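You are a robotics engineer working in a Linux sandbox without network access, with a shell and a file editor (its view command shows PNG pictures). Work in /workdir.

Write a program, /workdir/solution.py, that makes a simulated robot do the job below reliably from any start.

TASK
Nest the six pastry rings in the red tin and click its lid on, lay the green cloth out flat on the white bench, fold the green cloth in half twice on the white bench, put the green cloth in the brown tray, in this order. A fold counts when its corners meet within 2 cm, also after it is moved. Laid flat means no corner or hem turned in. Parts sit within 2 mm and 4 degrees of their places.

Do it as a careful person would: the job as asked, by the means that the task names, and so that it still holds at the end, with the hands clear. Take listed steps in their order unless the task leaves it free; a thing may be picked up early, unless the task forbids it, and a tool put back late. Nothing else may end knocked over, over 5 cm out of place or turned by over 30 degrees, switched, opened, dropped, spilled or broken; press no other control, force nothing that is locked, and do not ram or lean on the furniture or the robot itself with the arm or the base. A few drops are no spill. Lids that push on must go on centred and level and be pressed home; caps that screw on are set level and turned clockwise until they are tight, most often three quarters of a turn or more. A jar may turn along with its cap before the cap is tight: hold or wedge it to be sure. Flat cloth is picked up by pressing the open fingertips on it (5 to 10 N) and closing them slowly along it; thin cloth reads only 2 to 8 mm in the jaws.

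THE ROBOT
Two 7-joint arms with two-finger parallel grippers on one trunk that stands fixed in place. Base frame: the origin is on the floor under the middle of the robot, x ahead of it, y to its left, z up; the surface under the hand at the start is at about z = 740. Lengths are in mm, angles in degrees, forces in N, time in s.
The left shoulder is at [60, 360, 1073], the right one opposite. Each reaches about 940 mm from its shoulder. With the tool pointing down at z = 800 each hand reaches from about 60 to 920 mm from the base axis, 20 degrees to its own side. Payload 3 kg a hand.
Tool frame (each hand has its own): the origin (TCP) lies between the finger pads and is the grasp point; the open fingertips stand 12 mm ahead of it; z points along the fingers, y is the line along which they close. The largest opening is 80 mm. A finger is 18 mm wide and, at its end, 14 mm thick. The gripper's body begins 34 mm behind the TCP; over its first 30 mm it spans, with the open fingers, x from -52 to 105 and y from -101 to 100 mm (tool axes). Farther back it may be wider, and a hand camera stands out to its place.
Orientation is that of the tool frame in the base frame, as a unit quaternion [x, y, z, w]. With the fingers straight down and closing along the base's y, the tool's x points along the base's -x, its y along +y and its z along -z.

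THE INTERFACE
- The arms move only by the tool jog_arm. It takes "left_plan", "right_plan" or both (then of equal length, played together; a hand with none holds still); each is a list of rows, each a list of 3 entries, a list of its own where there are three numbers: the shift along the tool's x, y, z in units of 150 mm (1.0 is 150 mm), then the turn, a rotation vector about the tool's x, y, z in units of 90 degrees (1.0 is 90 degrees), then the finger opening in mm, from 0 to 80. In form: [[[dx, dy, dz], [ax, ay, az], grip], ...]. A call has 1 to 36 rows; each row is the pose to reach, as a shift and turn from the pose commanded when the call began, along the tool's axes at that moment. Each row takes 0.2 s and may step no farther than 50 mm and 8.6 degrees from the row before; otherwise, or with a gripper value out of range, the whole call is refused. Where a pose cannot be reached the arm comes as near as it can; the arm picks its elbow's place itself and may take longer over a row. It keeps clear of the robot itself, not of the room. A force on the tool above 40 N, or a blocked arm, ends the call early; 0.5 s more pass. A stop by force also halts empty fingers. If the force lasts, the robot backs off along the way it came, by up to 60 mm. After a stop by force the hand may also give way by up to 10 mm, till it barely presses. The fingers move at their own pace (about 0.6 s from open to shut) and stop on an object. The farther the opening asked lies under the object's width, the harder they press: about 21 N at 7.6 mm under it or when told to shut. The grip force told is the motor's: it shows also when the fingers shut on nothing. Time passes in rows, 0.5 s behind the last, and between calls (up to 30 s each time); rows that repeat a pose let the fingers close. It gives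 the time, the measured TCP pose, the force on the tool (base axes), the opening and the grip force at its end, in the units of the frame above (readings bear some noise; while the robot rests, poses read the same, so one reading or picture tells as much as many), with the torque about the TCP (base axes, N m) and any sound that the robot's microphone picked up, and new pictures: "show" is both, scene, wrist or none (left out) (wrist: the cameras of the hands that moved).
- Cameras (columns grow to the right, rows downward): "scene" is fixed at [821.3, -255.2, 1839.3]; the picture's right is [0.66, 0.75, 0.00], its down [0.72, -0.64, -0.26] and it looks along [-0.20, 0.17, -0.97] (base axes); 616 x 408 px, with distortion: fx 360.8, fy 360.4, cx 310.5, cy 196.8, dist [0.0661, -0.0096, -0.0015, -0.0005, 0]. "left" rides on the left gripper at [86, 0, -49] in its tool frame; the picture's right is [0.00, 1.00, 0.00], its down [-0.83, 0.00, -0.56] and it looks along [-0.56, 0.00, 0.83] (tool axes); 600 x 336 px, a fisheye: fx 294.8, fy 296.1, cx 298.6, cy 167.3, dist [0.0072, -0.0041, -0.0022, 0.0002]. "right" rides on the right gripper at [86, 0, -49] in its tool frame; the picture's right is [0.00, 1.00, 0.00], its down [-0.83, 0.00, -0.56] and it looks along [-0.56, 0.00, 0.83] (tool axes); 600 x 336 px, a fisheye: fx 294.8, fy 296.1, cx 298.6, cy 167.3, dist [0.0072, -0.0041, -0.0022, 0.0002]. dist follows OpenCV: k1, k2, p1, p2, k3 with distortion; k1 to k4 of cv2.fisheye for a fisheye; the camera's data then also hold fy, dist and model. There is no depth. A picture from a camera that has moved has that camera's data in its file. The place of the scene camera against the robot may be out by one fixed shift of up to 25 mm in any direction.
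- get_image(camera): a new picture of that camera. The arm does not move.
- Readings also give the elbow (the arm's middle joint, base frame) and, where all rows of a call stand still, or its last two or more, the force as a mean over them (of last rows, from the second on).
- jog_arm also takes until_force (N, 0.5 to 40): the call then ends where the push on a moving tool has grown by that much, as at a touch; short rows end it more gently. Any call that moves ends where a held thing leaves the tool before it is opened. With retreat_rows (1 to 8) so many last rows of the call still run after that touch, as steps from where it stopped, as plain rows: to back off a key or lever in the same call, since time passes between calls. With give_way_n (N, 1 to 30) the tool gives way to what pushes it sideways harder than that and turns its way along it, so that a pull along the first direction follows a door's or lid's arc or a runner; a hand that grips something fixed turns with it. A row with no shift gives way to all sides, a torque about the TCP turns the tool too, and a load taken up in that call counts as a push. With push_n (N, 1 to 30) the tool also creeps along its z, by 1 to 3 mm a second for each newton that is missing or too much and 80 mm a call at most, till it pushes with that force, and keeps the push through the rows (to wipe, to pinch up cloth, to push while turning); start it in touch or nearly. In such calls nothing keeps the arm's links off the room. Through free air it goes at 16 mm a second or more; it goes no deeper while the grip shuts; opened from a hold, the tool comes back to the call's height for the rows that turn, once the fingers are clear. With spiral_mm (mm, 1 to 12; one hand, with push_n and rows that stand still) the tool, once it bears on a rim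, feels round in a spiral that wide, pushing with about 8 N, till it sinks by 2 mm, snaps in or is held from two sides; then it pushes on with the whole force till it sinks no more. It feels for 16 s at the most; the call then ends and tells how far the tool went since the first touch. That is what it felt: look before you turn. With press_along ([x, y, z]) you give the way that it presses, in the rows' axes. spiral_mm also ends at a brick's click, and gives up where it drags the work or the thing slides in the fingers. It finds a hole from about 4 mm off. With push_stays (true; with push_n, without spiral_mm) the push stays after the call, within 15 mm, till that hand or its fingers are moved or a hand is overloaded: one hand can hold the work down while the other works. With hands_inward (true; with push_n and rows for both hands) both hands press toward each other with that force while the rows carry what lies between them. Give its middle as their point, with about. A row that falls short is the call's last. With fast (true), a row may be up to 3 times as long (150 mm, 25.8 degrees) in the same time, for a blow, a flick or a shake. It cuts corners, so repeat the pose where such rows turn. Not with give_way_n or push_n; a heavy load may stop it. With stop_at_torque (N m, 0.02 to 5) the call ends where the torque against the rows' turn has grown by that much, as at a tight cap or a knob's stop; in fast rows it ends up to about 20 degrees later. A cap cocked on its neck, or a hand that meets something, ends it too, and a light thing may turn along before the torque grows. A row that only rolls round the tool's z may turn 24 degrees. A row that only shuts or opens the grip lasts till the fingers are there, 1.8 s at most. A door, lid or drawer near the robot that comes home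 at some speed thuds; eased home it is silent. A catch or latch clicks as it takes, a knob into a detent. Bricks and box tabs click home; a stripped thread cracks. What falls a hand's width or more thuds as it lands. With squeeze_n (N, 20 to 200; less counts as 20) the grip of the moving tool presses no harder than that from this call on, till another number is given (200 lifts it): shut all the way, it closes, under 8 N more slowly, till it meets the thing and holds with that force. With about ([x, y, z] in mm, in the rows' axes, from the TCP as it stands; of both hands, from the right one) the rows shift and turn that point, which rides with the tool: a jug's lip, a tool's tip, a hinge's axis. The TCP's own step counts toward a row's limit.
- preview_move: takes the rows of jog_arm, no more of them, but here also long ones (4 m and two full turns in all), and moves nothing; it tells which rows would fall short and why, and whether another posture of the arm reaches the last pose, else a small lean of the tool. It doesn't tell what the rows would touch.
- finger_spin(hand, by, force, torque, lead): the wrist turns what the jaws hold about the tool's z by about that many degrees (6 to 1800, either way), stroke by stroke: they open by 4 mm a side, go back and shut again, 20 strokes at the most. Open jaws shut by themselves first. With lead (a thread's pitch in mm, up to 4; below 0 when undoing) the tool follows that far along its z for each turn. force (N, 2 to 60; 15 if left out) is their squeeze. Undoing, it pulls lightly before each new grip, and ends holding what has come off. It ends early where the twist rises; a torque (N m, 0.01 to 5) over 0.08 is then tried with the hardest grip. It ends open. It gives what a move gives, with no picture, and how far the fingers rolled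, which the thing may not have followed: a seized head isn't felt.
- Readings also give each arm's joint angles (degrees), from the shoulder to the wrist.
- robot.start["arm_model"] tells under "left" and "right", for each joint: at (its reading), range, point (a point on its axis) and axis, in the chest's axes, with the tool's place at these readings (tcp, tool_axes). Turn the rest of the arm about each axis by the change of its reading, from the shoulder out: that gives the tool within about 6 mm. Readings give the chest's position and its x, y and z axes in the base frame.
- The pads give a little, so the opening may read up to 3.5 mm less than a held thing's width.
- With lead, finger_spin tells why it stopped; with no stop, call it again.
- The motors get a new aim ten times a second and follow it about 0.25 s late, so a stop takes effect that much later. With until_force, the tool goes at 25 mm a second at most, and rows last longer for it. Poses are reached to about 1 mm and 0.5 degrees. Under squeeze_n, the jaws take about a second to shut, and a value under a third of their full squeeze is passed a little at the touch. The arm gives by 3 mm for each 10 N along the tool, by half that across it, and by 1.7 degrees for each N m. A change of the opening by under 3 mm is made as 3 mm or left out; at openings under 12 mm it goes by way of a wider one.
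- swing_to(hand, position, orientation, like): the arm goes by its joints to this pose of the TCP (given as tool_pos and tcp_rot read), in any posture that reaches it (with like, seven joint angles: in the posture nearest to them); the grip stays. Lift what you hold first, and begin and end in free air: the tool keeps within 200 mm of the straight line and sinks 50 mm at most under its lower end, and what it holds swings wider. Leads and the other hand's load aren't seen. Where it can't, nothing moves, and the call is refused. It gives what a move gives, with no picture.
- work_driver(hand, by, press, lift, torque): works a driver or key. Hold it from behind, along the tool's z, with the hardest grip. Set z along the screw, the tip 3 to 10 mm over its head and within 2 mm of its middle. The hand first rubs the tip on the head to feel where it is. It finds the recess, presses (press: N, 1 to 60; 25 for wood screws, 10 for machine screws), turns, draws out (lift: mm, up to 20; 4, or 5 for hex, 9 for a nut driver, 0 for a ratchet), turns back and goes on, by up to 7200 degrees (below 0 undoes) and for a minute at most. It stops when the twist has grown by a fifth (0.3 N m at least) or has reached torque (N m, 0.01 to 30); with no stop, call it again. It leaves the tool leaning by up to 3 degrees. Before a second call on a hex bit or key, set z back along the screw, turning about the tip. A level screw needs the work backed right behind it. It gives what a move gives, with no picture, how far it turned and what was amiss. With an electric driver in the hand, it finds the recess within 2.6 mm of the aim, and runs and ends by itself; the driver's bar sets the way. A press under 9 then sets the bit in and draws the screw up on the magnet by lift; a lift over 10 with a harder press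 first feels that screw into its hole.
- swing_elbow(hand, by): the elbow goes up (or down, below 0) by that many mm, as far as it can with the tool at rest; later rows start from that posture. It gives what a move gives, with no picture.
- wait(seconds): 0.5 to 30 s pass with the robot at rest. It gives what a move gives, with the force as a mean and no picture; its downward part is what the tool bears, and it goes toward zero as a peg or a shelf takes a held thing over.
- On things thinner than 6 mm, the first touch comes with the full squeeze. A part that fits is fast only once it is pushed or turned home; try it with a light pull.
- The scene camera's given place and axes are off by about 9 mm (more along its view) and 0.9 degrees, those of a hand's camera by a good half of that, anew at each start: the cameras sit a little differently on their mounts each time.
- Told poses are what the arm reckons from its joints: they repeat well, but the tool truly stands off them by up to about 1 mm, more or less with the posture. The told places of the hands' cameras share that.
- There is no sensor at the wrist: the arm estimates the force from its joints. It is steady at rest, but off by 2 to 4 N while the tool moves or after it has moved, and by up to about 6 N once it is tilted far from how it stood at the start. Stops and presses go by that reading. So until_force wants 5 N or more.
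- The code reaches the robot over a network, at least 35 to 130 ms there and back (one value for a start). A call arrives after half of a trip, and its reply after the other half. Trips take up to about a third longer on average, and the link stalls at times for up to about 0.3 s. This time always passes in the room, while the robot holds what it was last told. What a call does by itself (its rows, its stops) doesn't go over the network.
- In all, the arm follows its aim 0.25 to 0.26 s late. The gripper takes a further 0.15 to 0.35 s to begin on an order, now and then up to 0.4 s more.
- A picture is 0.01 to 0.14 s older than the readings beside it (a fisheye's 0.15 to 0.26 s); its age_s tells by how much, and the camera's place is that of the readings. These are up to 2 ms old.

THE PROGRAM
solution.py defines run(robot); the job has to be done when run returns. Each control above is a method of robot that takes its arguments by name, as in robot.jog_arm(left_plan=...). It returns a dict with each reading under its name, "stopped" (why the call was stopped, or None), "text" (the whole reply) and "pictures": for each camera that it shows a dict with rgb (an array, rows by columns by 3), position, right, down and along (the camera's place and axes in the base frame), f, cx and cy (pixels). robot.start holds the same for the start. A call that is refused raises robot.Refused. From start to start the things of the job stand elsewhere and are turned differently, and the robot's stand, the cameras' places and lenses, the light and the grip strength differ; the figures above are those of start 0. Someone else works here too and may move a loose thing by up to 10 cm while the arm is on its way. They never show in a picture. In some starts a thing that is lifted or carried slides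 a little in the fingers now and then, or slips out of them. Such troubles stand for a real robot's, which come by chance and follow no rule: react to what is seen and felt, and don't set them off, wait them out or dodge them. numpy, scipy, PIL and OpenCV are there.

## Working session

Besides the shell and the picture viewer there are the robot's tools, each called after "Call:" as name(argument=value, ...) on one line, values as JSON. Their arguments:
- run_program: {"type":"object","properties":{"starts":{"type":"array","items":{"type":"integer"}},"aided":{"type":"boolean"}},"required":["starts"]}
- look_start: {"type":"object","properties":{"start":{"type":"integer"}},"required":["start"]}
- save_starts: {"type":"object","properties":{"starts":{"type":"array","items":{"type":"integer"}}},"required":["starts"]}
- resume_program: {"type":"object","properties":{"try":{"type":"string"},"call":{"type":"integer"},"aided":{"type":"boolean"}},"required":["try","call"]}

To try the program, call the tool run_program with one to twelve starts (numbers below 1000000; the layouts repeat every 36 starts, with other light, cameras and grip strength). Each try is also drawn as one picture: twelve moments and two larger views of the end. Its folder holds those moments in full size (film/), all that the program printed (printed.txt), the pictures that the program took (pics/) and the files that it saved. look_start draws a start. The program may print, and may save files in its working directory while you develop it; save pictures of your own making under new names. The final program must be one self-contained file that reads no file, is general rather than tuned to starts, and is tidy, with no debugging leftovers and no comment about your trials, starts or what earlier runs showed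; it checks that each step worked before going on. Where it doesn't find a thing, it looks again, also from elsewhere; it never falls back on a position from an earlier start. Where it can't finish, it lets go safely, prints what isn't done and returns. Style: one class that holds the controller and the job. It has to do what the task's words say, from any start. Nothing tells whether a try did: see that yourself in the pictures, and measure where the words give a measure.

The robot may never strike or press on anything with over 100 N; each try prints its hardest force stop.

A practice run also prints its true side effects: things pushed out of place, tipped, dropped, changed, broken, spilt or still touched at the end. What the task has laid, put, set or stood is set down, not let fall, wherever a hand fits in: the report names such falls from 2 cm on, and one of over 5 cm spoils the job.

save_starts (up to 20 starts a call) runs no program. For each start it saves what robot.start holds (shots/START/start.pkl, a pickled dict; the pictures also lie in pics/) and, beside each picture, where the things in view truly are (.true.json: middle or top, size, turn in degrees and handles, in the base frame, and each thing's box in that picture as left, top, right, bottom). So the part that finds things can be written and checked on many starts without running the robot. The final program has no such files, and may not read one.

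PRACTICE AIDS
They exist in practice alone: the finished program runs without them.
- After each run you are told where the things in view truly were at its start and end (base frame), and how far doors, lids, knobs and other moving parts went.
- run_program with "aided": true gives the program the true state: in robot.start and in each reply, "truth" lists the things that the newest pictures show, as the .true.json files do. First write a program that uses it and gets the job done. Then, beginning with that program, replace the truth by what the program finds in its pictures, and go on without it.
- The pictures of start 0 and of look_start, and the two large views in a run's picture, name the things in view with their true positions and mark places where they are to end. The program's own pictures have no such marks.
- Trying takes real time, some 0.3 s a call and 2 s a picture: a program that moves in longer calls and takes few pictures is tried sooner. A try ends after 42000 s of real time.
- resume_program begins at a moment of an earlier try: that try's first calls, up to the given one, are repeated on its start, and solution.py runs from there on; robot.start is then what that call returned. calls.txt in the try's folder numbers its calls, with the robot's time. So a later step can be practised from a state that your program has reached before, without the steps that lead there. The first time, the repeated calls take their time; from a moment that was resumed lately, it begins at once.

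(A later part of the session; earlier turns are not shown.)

```bash
cd /workdir; cat dev/g0.py | sed -n 10,59p
```

```text
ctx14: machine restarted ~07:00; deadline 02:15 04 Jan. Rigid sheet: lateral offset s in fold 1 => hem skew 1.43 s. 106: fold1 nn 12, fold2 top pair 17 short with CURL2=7
def stack(s):
    o=oc(s); d=np.linalg.norm(o[:,None]-o,axis=2); r=o[np.argsort(o[:,2])]
    k=[[round(q[0]-r[0,0]),round(q[1]-r[0,1]),round(q[2]-BENCH_Z)] for q in o]
    return f"{k} at {r[0,:2].round()} nn {np.sort(d,axis=1)[:,1].max():.0f} all {d.max():.0f} top {s.T['cloth']['top_z']-BENCH_Z:.0f}".replace(', ',',')
def pairs(s):
    o=oc(s); d=np.linalg.norm(o[:,None]-o,axis=2)+np.eye(4)*999; a=int(np.argmax(o[:,0])); b=int(np.argmin(o[:,0])); out=[]
    for i in (a,b):
        j=int(d[i].argmin()); lo,hi=sorted((i,j),key=lambda k:o[k,2]); out.append(f"{o[lo,:2].round()} T-L {(o[hi]-o[lo]).round()} own{lo}")
    return ' '.join(out)+f" nn {d.min(axis=1).max():.0f}"
def mark(s,*a):
    s.log('MARK',*a)
    if getattr(s,'loud',0): print(f"[{s.state['clock']:.0f}]",*a)
V2=[(0,-12,800,85),(0,25,815,10)]
def after(name,f):
    g=getattr(Dev,name)
    def h(s,*a,**k):
        r=g(s,*a,**k)
        if s.T: f(s,a,r)
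        return r
    setattr(Dev,name,h)
def pat(s,hand,xy,yaw,f=10):
    s.grip[hand]=0.; p=s.pinch_pose(hand,xy,yaw); s.travel(hand,raised(p,PRESS_Z+40),z=PRESS_Z+40); s.touch_down({hand:p})
    s.fingers([hand],*[0]*6,push_n=f); s.lift_hands([hand],50); s.grip[hand]=40.
def f1(s,a,r):
    mark(s,'fold1',pairs(s)); o=oc(s); n=o[np.argsort(o[:,0])[:2]]; t=n[np.argmax(n[:,2])]
    if t[2]>749: pat(s,RIGHT,t[:2]+16*direction(-45),-45); mark(s,'fold1 pat',pairs(s))
_hp=Job.hem_poses
def hem_poses(s,tips,line,*a): s.hp=(tips,line); return _hp(s,tips,line,*a)
Job.hem_poses=hem_poses
def f2(s,a,r):
    mark(s,'fold2',stack(s)); base,line=s.hp
    s.iron(s.hem_poses(base,line,60,26),direction(line+90)); mark(s,'fold2 iron3',stack(s))
    o=oc(s); t=o[np.argmax(o[:,2])]
    if t[2]>750: pat(s,LEFT,t[:2]+16*direction(line-135),line-135); mark(s,'fold2 pat',stack(s))
    o=oc(s); corner_views(s,'f2',LEFT,np.median(o[:,:2],axis=0),-45,V2)
def f3(s,a,r):
    mark(s,'stowed',stack(s)); o=oc(s); corner_views(s,'tray',LEFT,np.median(o[:,:2],axis=0),-45,[(0,25,830,10)])
after('spread',lambda s,a,r:(s.scene(),mark(s,'flat',own(s))))
after('fold_first',f1)
after('fold_second',f2)
after('iron',lambda s,a,r:len(a[0])==2 and s.log('  ironed',stack(s)))
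after('seen_ends',lambda s,a,r:s.log('  ends',r[LEFT],r[RIGHT],G(s),stack(s)))
after('stow',f3)
after('make_room',lambda s,a,r:s.log('MOUNT',[np.round(s.mount[h],2).tolist() for h in HANDS]))
_lf=lies_folded
def lies_folded(p,n):
    r=_lf(p,n); log('   lies_folded',n,r,rs(fit_rectangle(p,snap=0))); return r
def whole(s):
    s.do(); s.scene()
    if s.T: mark(s,'end',stack(s)); print('end',stack(s))
```

```bash
cd /workdir; for r in 104 105 106; do grep -h -E "MARK|pinch|ironed|ends|touch" runs/${r}_*/log.txt | cut -c1-170; echo; done; cat dev/off.py dev/ed.py
```

```text
[716s p6]   ends [ 418.1 -180.1] [ 761. -189.] gaps 63.8 64.0 L[416,306,6] T-L[-5,-487,4] l[769,301,4] t-l[-7,-488,-1] nn 488 top 10
[722s p6] touch left z 756.0 Fz 0 right z 755.4 Fz 1
[728s p6] pinch left [ 438.5 -104.5  755.6   -1.    -8.    -0.4] Fz 9 gap 7.0 right [ 745.3 -110.1  755.   179.     8.2    0.5] Fz 10 gap 3.3
[734s p9]   ends [407.8 114.3] [754.6 111.8] gaps 2.6 3.1 L[404,118,6] T-L[-2,-289,112] l[756,109,4] t-l[-7,-281,130] nn 310 top 159
[738s p12]   ends [406.6 115.7] [754.5 110.8] gaps 2.6 3.1 L[404,118,6] T-L[-9,-143,29] l[756,109,4] t-l[-16,-138,55] nn 149 top 78
[741s p15]   ends [404.7 117. ] [754.4 111.4] gaps 2.6 3.1 L[403,121,6] T-L[-9,-117,-2] l[756,109,4] t-l[-14,-108,16] nn 117 top 39
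[752s p15] touch left z 756.6 Fz 2 right z 756.1 Fz 2
[764s p16]   ironed L[406,121,4] T-L[-8,5,2] l[759,102,1] t-l[-16,13,14] nn 25 top 16
[770s p16] touch left z 756.6 Fz 1 right z 756.0 Fz 3
[778s p17]   ironed L[404,117,3] T-L[-9,3,2] l[761,98,1] t-l[-13,19,3] nn 23 top 16
[778s p18] MARK fold1 L[404,117,3] T-L[-9,3,2] l[761,98,1] t-l[-13,19,3] nn 23 top 16
[797s p22]   ends [743.9 117.8] [ 746.3 -132.5] gaps 64.0 64.0 L[404,117,3] T-L[-9,3,2] l[761,98,1] t-l[-13,19,3] nn 23 top 16
[802s p22] touch left z 757.3 Fz 0 right z 760.0 Fz 1
[808s p22] pinch left [668.3  99.2 756.2 -91.3  -7.9   0.6] Fz 10 gap 9.2 right [ 670.9 -111.2  755.8   88.9   -8.2   -0.8] Fz 11 gap 4.0
[812s p24]   ends [405.4 106.5] [ 399.3 -137.7] gaps 8.8 3.3 L[411,106,3] T-L[-9,1,2] l[609,47,25] t-l[-82,66,-8] nn 106 top 62
[814s p26]   ends [408.4 106.1] [ 402.3 -138.1] gaps 8.8 3.3 L[415,105,4] T[-9,2,1] t[97,-4,2] l[184,-75,21] all 209 top 46
[829s p26] touch left z 758.6 Fz 0 right z 760.1 Fz 4
[841s p27]   ironed L[420,102,2] T[-9,1,2] t[67,-5,18] l[169,-88,20] all 200 top 36
[848s p27] touch left z 758.4 Fz 1 right z 757.7 Fz 2
[860s p28]   ironed L[426,100,2] T[-9,3,2] t[-3,9,9] l[169,-82,19] all 198 top 31
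[860s p29] MARK fold2 L[426,100,2] T[-9,3,2] t[-3,9,9] l[169,-82,19] all 198 top 31

[716s p6]   ends [ 418.1 -180.2] [ 761.1 -188.9] gaps 63.8 64.0 L[416,306,6] T-L[-5,-487,4] l[769,301,4] t-l[-7,-488,-1] nn 488 top 10
[722s p6] touch left z 755.8 Fz 1 right z 755.4 Fz 2
[728s p6] pinch left [ 438.9 -105.3  755.6   -1.    -8.2   -0.4] Fz 10 gap 2.6 right [ 747.1 -110.9  755.1  178.6    8.1    0.2] Fz 9 gap 8.6
[734s p9]   ends [397.4  97.9] [744.5 100.7] gaps 2.6 2.9 L[395,101,7] T-L[8,-278,106] l[746,99,4] t-l[7,-279,126] nn 306 top 160
[738s p12]   ends [399.1 103.1] [744.  101.4] gaps 2.6 2.9 L[395,101,7] T-L[-8,-154,28] l[746,99,4] t-l[-10,-144,47] nn 157 top 79
[740s p15]   ends [399.4 104.8] [743.8 101.7] gaps 2.6 2.9 L[394,103,6] T-L[-6,-129,9] l[746,99,4] t-l[-9,-113,13] nn 129 top 41
[752s p15] touch left z 756.6 Fz 3 right z 756.2 Fz 2
[760s p16]   ironed L[396,106,5] T-L[-2,-57,12] l[749,95,1] t-l[-18,-56,22] nn 63 top 27
[766s p16] touch left z 756.6 Fz 0 right z 756.2 Fz 1
[778s p17]   ironed L[395,106,3] T-L[-11,4,9] l[753,91,1] t-l[-16,22,4] nn 27 top 16
[778s p18] MARK fold1 L[395,106,3] T-L[-11,4,9] l[753,91,1] t-l[-16,22,4] nn 27 top 16
[797s p22]   ends [733.  112.8] [ 739.9 -139.1] gaps 64.0 64.0 L[395,106,3] T-L[-11,4,9] l[753,91,1] t-l[-16,22,4] nn 27 top 16
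[802s p22] touch left z 757.0 Fz -0 right z 759.2 Fz 0
[808s p22] pinch left [657.2  94.4 756.1 -90.7  -7.8   0.2] Fz 9 gap 10.3 right [ 665.1 -118.7  755.8   89.3   -7.9   -0.5] Fz 11 gap 3.7
[812s p24]   ends [383.5  93.9] [ 384.3 -150.4] gaps 10.3 3.7 L[401,101,3] T-L[-12,4,9] l[609,33,1] t-l[-95,71,11] nn 119 top 61
[815s p26]   ends [388.   94.8] [ 388.8 -149.5] gaps 10.3 3.7 L[405,103,3] T-L[-12,4,10] l[587,15,4] t-l[-93,75,4] nn 120 top 45
[833s p29] touch left z 759.2 Fz 1 right z 758.7 Fz 2
[845s p30]   ironed L[409,104,3] T-L[-13,4,9] l[585,-6,6] t-l[-153,87,33] nn 179 top 44
[848s p33] PROFILE ironed 32 L[409,104,3] T-L[-13,4,9] l[585,-6,6] t-l[-153,87,33] nn 179 top 44
[855s p33] touch left z 758.5 Fz 1 right z 757.4 Fz 2
[866s p34]   ironed L[411,105,2] T-L[-12,4,8] l[577,-26,13] t-l[-183,117,-8] nn 217 top 29
[870s p37] PROFILE ironed 36 L[411,105,2] T-L[-12,4,8] l[577,-26,13] t-l[-183,117,-8] nn 217 top 29
[870s p38] MARK fold2 L[411,105,2] T-L[-12,4,8] l[577,-26,13] t-l[-183,117,-8] nn 217 top 29

[716s p6]   ends [ 410.1 -183.8] [ 763.9 -189.5] gaps 63.8 64.0 L[416,306,6] T-L[-5,-487,4] l[769,301,4] t-l[-7,-488,-1] nn 488 top 10
[722s p6] touch left z 756.1 Fz 0 right z 755.3 Fz 1
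[727s p6] pinch left [ 434.7 -109.   756.1   -0.9   -8.    -0.4] Fz -0 gap 3.1 right [ 745.9 -110.4  755.3  179.1    8.1    0.2] Fz 1 gap 2.6
[740s p9]   ends [411.8  99.3] [761.5  88.7] gaps 2.9 2.6 L[410,95,6] T-L[-6,-265,125] l[760,91,4] t-l[-4,-269,119] nn 294 top 173
[744s p12]   ends [410.1  99.5] [761.5  89.5] gaps 2.9 2.6 L[410,95,6] T-L[-5,-146,37] l[760,91,4] t-l[-4,-154,27] nn 156 top 83
[746s p15]   ends [409.5  99.3] [761.5  89.6] gaps 2.9 2.6 L[409,95,6] T-L[-5,-116,6] l[760,91,4] t-l[-4,-127,2] nn 127 top 48
[758s p15] touch left z 757.0 Fz -0 right z 755.9 Fz 2
[766s p16]   ironed L[408,96,4] T-L[-2,-68,2] l[762,91,3] t-l[-12,-59,31] nn 68 top 35
[773s p16] touch left z 756.7 Fz 3 right z 756.0 Fz 1
[785s p17]   ironed L[407,95,4] T-L[2,-11,0] l[763,90,1] t-l[-9,-2,7] nn 12 top 16
[785s p18] MARK fold1 L[407,95,4] T-L[2,-11,0] l[763,90,1] t-l[-9,-2,7] nn 12 top 16
[806s p22]   ends [765.8  89.9] [ 760.  -161.8] gaps 63.6 63.6 L[407,95,4] T-L[2,-11,0] l[763,90,1] t-l[-9,-2,7] nn 12 top 16
[812s p22] touch left z 757.5 Fz -0 right z 756.8 Fz 1
[817s p22] pinch left [690.7  68.6 757.  -91.3  -8.    0.5] Fz 10 gap 8.8 right [ 685.1 -136.2  755.5   89.    -8.    -0.5] Fz 10 gap 9.7
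[821s p24]   ends [403.3  96.4] [ 394.8 -149.4] gaps 7.9 9.2 L[406,91,4] T[1,-12,0] t[124,0,28] l[139,-3,6] all 139 top 58
[823s p26]   ends [402.7  97.9] [ 394.1 -147.9] gaps 7.9 9.2 L[406,91,4] T[1,-11,0] t[91,2,14] l[113,-2,3] all 113 top 43
[842s p29] touch left z 759.5 Fz 2 right z 758.0 Fz 2
[854s p30]   ironed L[406,90,3] T[-4,-13,1] t[17,7,-1] l[21,2,18] all 34 top 24
[857s p33] PROFILE ironed 32 L[406,90,3] T[-4,-13,1] t[17,7,-1] l[21,2,18] all 34 top 24
[863s p33] touch left z 759.3 Fz 2 right z 757.9 Fz 1
[875s p34]   ironed L[409,89,3] T[-5,-13,0] t[16,7,-1] l[17,5,12] all 31 top 25
[879s p37] PROFILE ironed 36 L[409,89,3] T[-5,-13,0] t[16,7,-1] l[17,5,12] all 31 top 25
[879s p38] MARK fold2 L[409,89,3] T[-5,-13,0] t[16,7,-1] l[17,5,12] all 31 top 25

import pickle,glob,sys,os
exec(open('/workdir/src/10_head.py').read())
for _f in sorted(glob.glob('/workdir/src/2*.py')): exec(open(_f).read())
sys.path.insert(0,'/workdir')
from mont import mont
np.set_printoptions(precision=2, suppress=True, linewidth=200)
def tname(n): return n.replace(' pastry ring','').replace('red tin lid','lid').replace('red tin','tin').replace('green cloth','cloth')
def load(d,n,mount=None):
    f=glob.glob(f'/workdir/runs/{d}/p{int(n):03d}_*.pkl')[0]
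    p,t,m=pickle.load(open(f,'rb'))
    s=make_shot(p,m['hand'],m['pose'],m['gap'],m['tint'],m['mount'] if mount is None else mount)
    s.rgb=p['rgb']; s.T={tname(x['name']):x for x in t or []}; s.meta=m
    return s
def big(s,k=3): return cv2.resize(cv2.cvtColor(s.rgb,cv2.COLOR_RGB2BGR),None,fx=k,fy=k,interpolation=cv2.INTER_CUBIC)
def dots(im,px,c,k=3,r=2):
    for p in np.reshape(px,(-1,2)): cv2.circle(im,tuple(int(round(v)) for v in (p+.5)*k-.5),r,c,-1)
import re
def sub(f,a,b,n=1):
    p='/workdir/src/'+f; s=open(p).read(); assert s.count(a)>=1,(f,a); assert n==0 or s.count(a)==n,(f,a,s.count(a)); open(p,'w').write(s.replace(a,b))
def method(f,name,new):
    p='/workdir/src/'+f; s=open(p).read()
    m=re.search(r'^( *)def '+name+r'\(.*?(?=^\1(?:def |# ---)|^# ---|^class |\Z)',s,re.S|re.M); assert m,(f,name)
    tail=re.search(r'\n*\Z',m[0])[0]
    open(p,'w').write(s[:m.start()]+(new.strip('\n')+tail if new.strip() else '')+s[m.end():])
```

```bash
cd /workdir; cat cv.py; grep -h -E "VIEWS|MARK fold2 |MARK stowed" runs/103_*/log.txt | cut -c1-150; grep -l VIEWS runs/103_*/log.txt
```

```text
import sys,glob,cv2,pickle,re,numpy as np
from mont import mont
# cv.py cols RUN_startS:N,N : bright raw crops round the true corner stack, with true corners
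exec(open('src/10_head.py').read())
ims=[]
for it in sys.argv[2:]:
    st,ns=it.split(':')
    for n in ns.split(','):
        pic,truth,x=pickle.load(open(glob.glob(f'runs/{st}/p{int(n):03d}_*.pkl')[0],'rb'))
        shot=make_shot(pic,x['hand'],x['pose'],x['gap'],x['tint'],x['mount'])
        o=np.array([t for t in truth if 'cloth' in t['name']][0]['own_corners'],float); px=project(shot,o); c=px.mean(axis=0); k=1.7; W,H=370,270
        M=np.array([[k,0,W/2-k*c[0]],[0,k,H/2-k*c[1]]]); im=cv2.warpAffine(np.ascontiguousarray(pic['rgb'][...,::-1]),M,(W,H),flags=cv2.INTER_CUBIC).astype(np.float32)
        m=cv2.warpAffine(colour_mask(shot,'cloth'),M,(W,H))>.5
        im=(255*np.clip(im*0.55/np.median(im[m][:,1]),0,1)**0.9).astype(np.uint8)
        for i,q in enumerate(px): cv2.circle(im,tuple(int(v) for v in M@np.r_[q,1]),2,[(0,0,255),(0,255,255),(255,0,0),(255,0,255)][i],-1)
        cv2.putText(im,f"{st[-2:]}:{n}",(3,14),0,.5,(0,0,255),1); ims.append(im)
cv2.imwrite('view/a.png',mont(ims,int(sys.argv[1])))
[647s p74] MARK fold2 [[5,4,5],[-5,4,9],[17,12,13],[0,0,1]] at [406. 190.] nn 16 all 24 top 17
[661s p76] MARK fold2 iron3 [[4,3,5],[-5,4,10],[17,11,14],[0,0,1]] at [411. 191.] nn 18 all 24 top 19
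[670s p78] MARK fold2 pat [[5,4,5],[-5,4,10],[16,11,13],[0,0,1]] at [411. 191.] nn 15 all 23 top 19
[681s p81] VIEWS f2 left [80, 81] [413.5 195. ] -45
[748s p88] MARK stowed [[3,1,9],[-5,-3,15],[16,-1,17],[0,0,5]] at [ 634. -100.] nn 15 all 21 top 22
[753s p89] VIEWS tray left [0] [ 635.5 -100.5] -45
[721s p86] MARK fold2 [[4,8,12],[0,0,-1],[0,0,1],[1,2,2]] at [440. 115.] nn 12 all 16 top 15
[736s p88] MARK fold2 iron3 [[5,9,13],[0,0,1],[0,0,3],[1,3,3]] at [444. 116.] nn 12 all 16 top 15
[745s p90] MARK fold2 pat [[6,9,13],[0,0,1],[0,1,3],[2,3,3]] at [444. 116.] nn 12 all 16 top 15
[754s p93] VIEWS f2 left [92, 93] [445. 118.] -45
[814s p100] MARK stowed [[7,-2,18],[0,0,8],[0,-1,10],[0,-2,11]] at [ 686. -162.] nn 10 all 12 top 20
[819s p101] VIEWS tray left [0] [ 686.  -163.5] -45
[990s p92] MARK fold2 [[7,2,11],[2,-5,10],[0,0,1],[6,-15,26]] at [383. 187.] nn 19 all 30 top 26
[1005s p94] MARK fold2 iron3 [[7,3,9],[2,-3,9],[0,0,1],[2,-12,20]] at [375. 182.] nn 14 all 23 top 20
[1015s p96] MARK fold2 pat [[7,3,9],[2,-3,8],[0,0,1],[4,-11,17]] at [375. 182.] nn 12 all 20 top 20
[1025s p99] VIEWS f2 left [98, 99] [378.  180.5] -45
[1088s p106] MARK stowed [[5,-3,15],[1,-6,15],[0,0,7],[2,-15,22]] at [625. -97.] nn 11 all 21 top 24
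[1093s p107] VIEWS tray left [0] [ 626.5 -101.5] -45
[1366s p122] MARK fold2 [[-16,51,3],[143,-47,23],[4,58,9],[0,0,2]] at [392. 129.] nn 152 all 188 top 23
[1381s p124] MARK fold2 iron3 [[-17,51,3],[143,-46,23],[3,60,8],[0,0,2]] at [396. 128.] nn 152 all 188 top 23
[1390s p126] MARK fold2 pat [[0,0,2],[160,-98,22],[21,9,8],[17,-51,2]] at [379. 179.] nn 152 all 189 top 22
[1402s p129] VIEWS f2 left [128, 129] [398.  153.5] -45
[703s p82] MARK fold2 [[1,9,7],[9,16,5],[16,12,4],[0,0,1]] at [435. 172.] nn 11 all 20 top 21
[717s p84] MARK fold2 iron3 [[1,9,7],[9,15,5],[16,12,4],[0,0,1]] at [435. 172.] nn 11 all 20 top 21
[728s p88] VIEWS f2 left [87, 88] [440.  182.5] -45
[794s p95] MARK stowed [[7,1,12],[10,18,11],[15,14,9],[0,0,5]] at [ 652. -120.] nn 10 all 21 top 26
[800s p96] VIEWS tray left [0] [ 660.5 -112.5] -45
[770s p82] MARK fold2 [[18,-2,3],[2,-28,23],[0,0,1],[198,-140,7]] at [393. 180.] nn 226 all 243 top 37
[785s p84] MARK fold2 iron3 [[19,-3,3],[1,-28,23],[0,0,1],[193,-147,5]] at [396. 181.] nn 226 all 243 top 35
[795s p86] MARK fold2 pat [[21,3,6],[1,-33,18],[0,0,1],[192,-146,5]] at [396. 181.] nn 222 all 241 top 35
[805s p89] VIEWS f2 left [88, 89] [407.  164.5] -45
[785s p88] MARK fold2 [[3,2,2],[-14,1,2],[-16,-13,8],[0,0,1]] at [430. 175.] nn 15 all 25 top 22
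[800s p90] MARK fold2 iron3 [[15,0,2],[0,0,1],[-2,-14,7],[13,-2,1]] at [421. 177.] nn 15 all 23 top 23
[811s p94] VIEWS f2 left [93, 94] [427.5 176. ] -45
[877s p101] MARK stowed [[0,-1,7],[-17,-6,7],[-16,-16,14],[0,0,5]] at [ 662. -121.] nn 12 all 24 top 26
[881s p102] VIEWS tray left [0] [ 654.  -124.5] -45
runs/103_start3/log.txt
runs/103_start38/log.txt
runs/103_start44/log.txt
runs/103_start49/log.txt
runs/103_start52/log.txt
runs/103_start65/log.txt
runs/103_start68/log.txt
```

```bash
cd /workdir; python3 cv.py 4 103_start3:80,81 103_start38:92,93 103_start44:98,99 103_start52:87,88 103_start68:93,94
```

```text
(no output)
```

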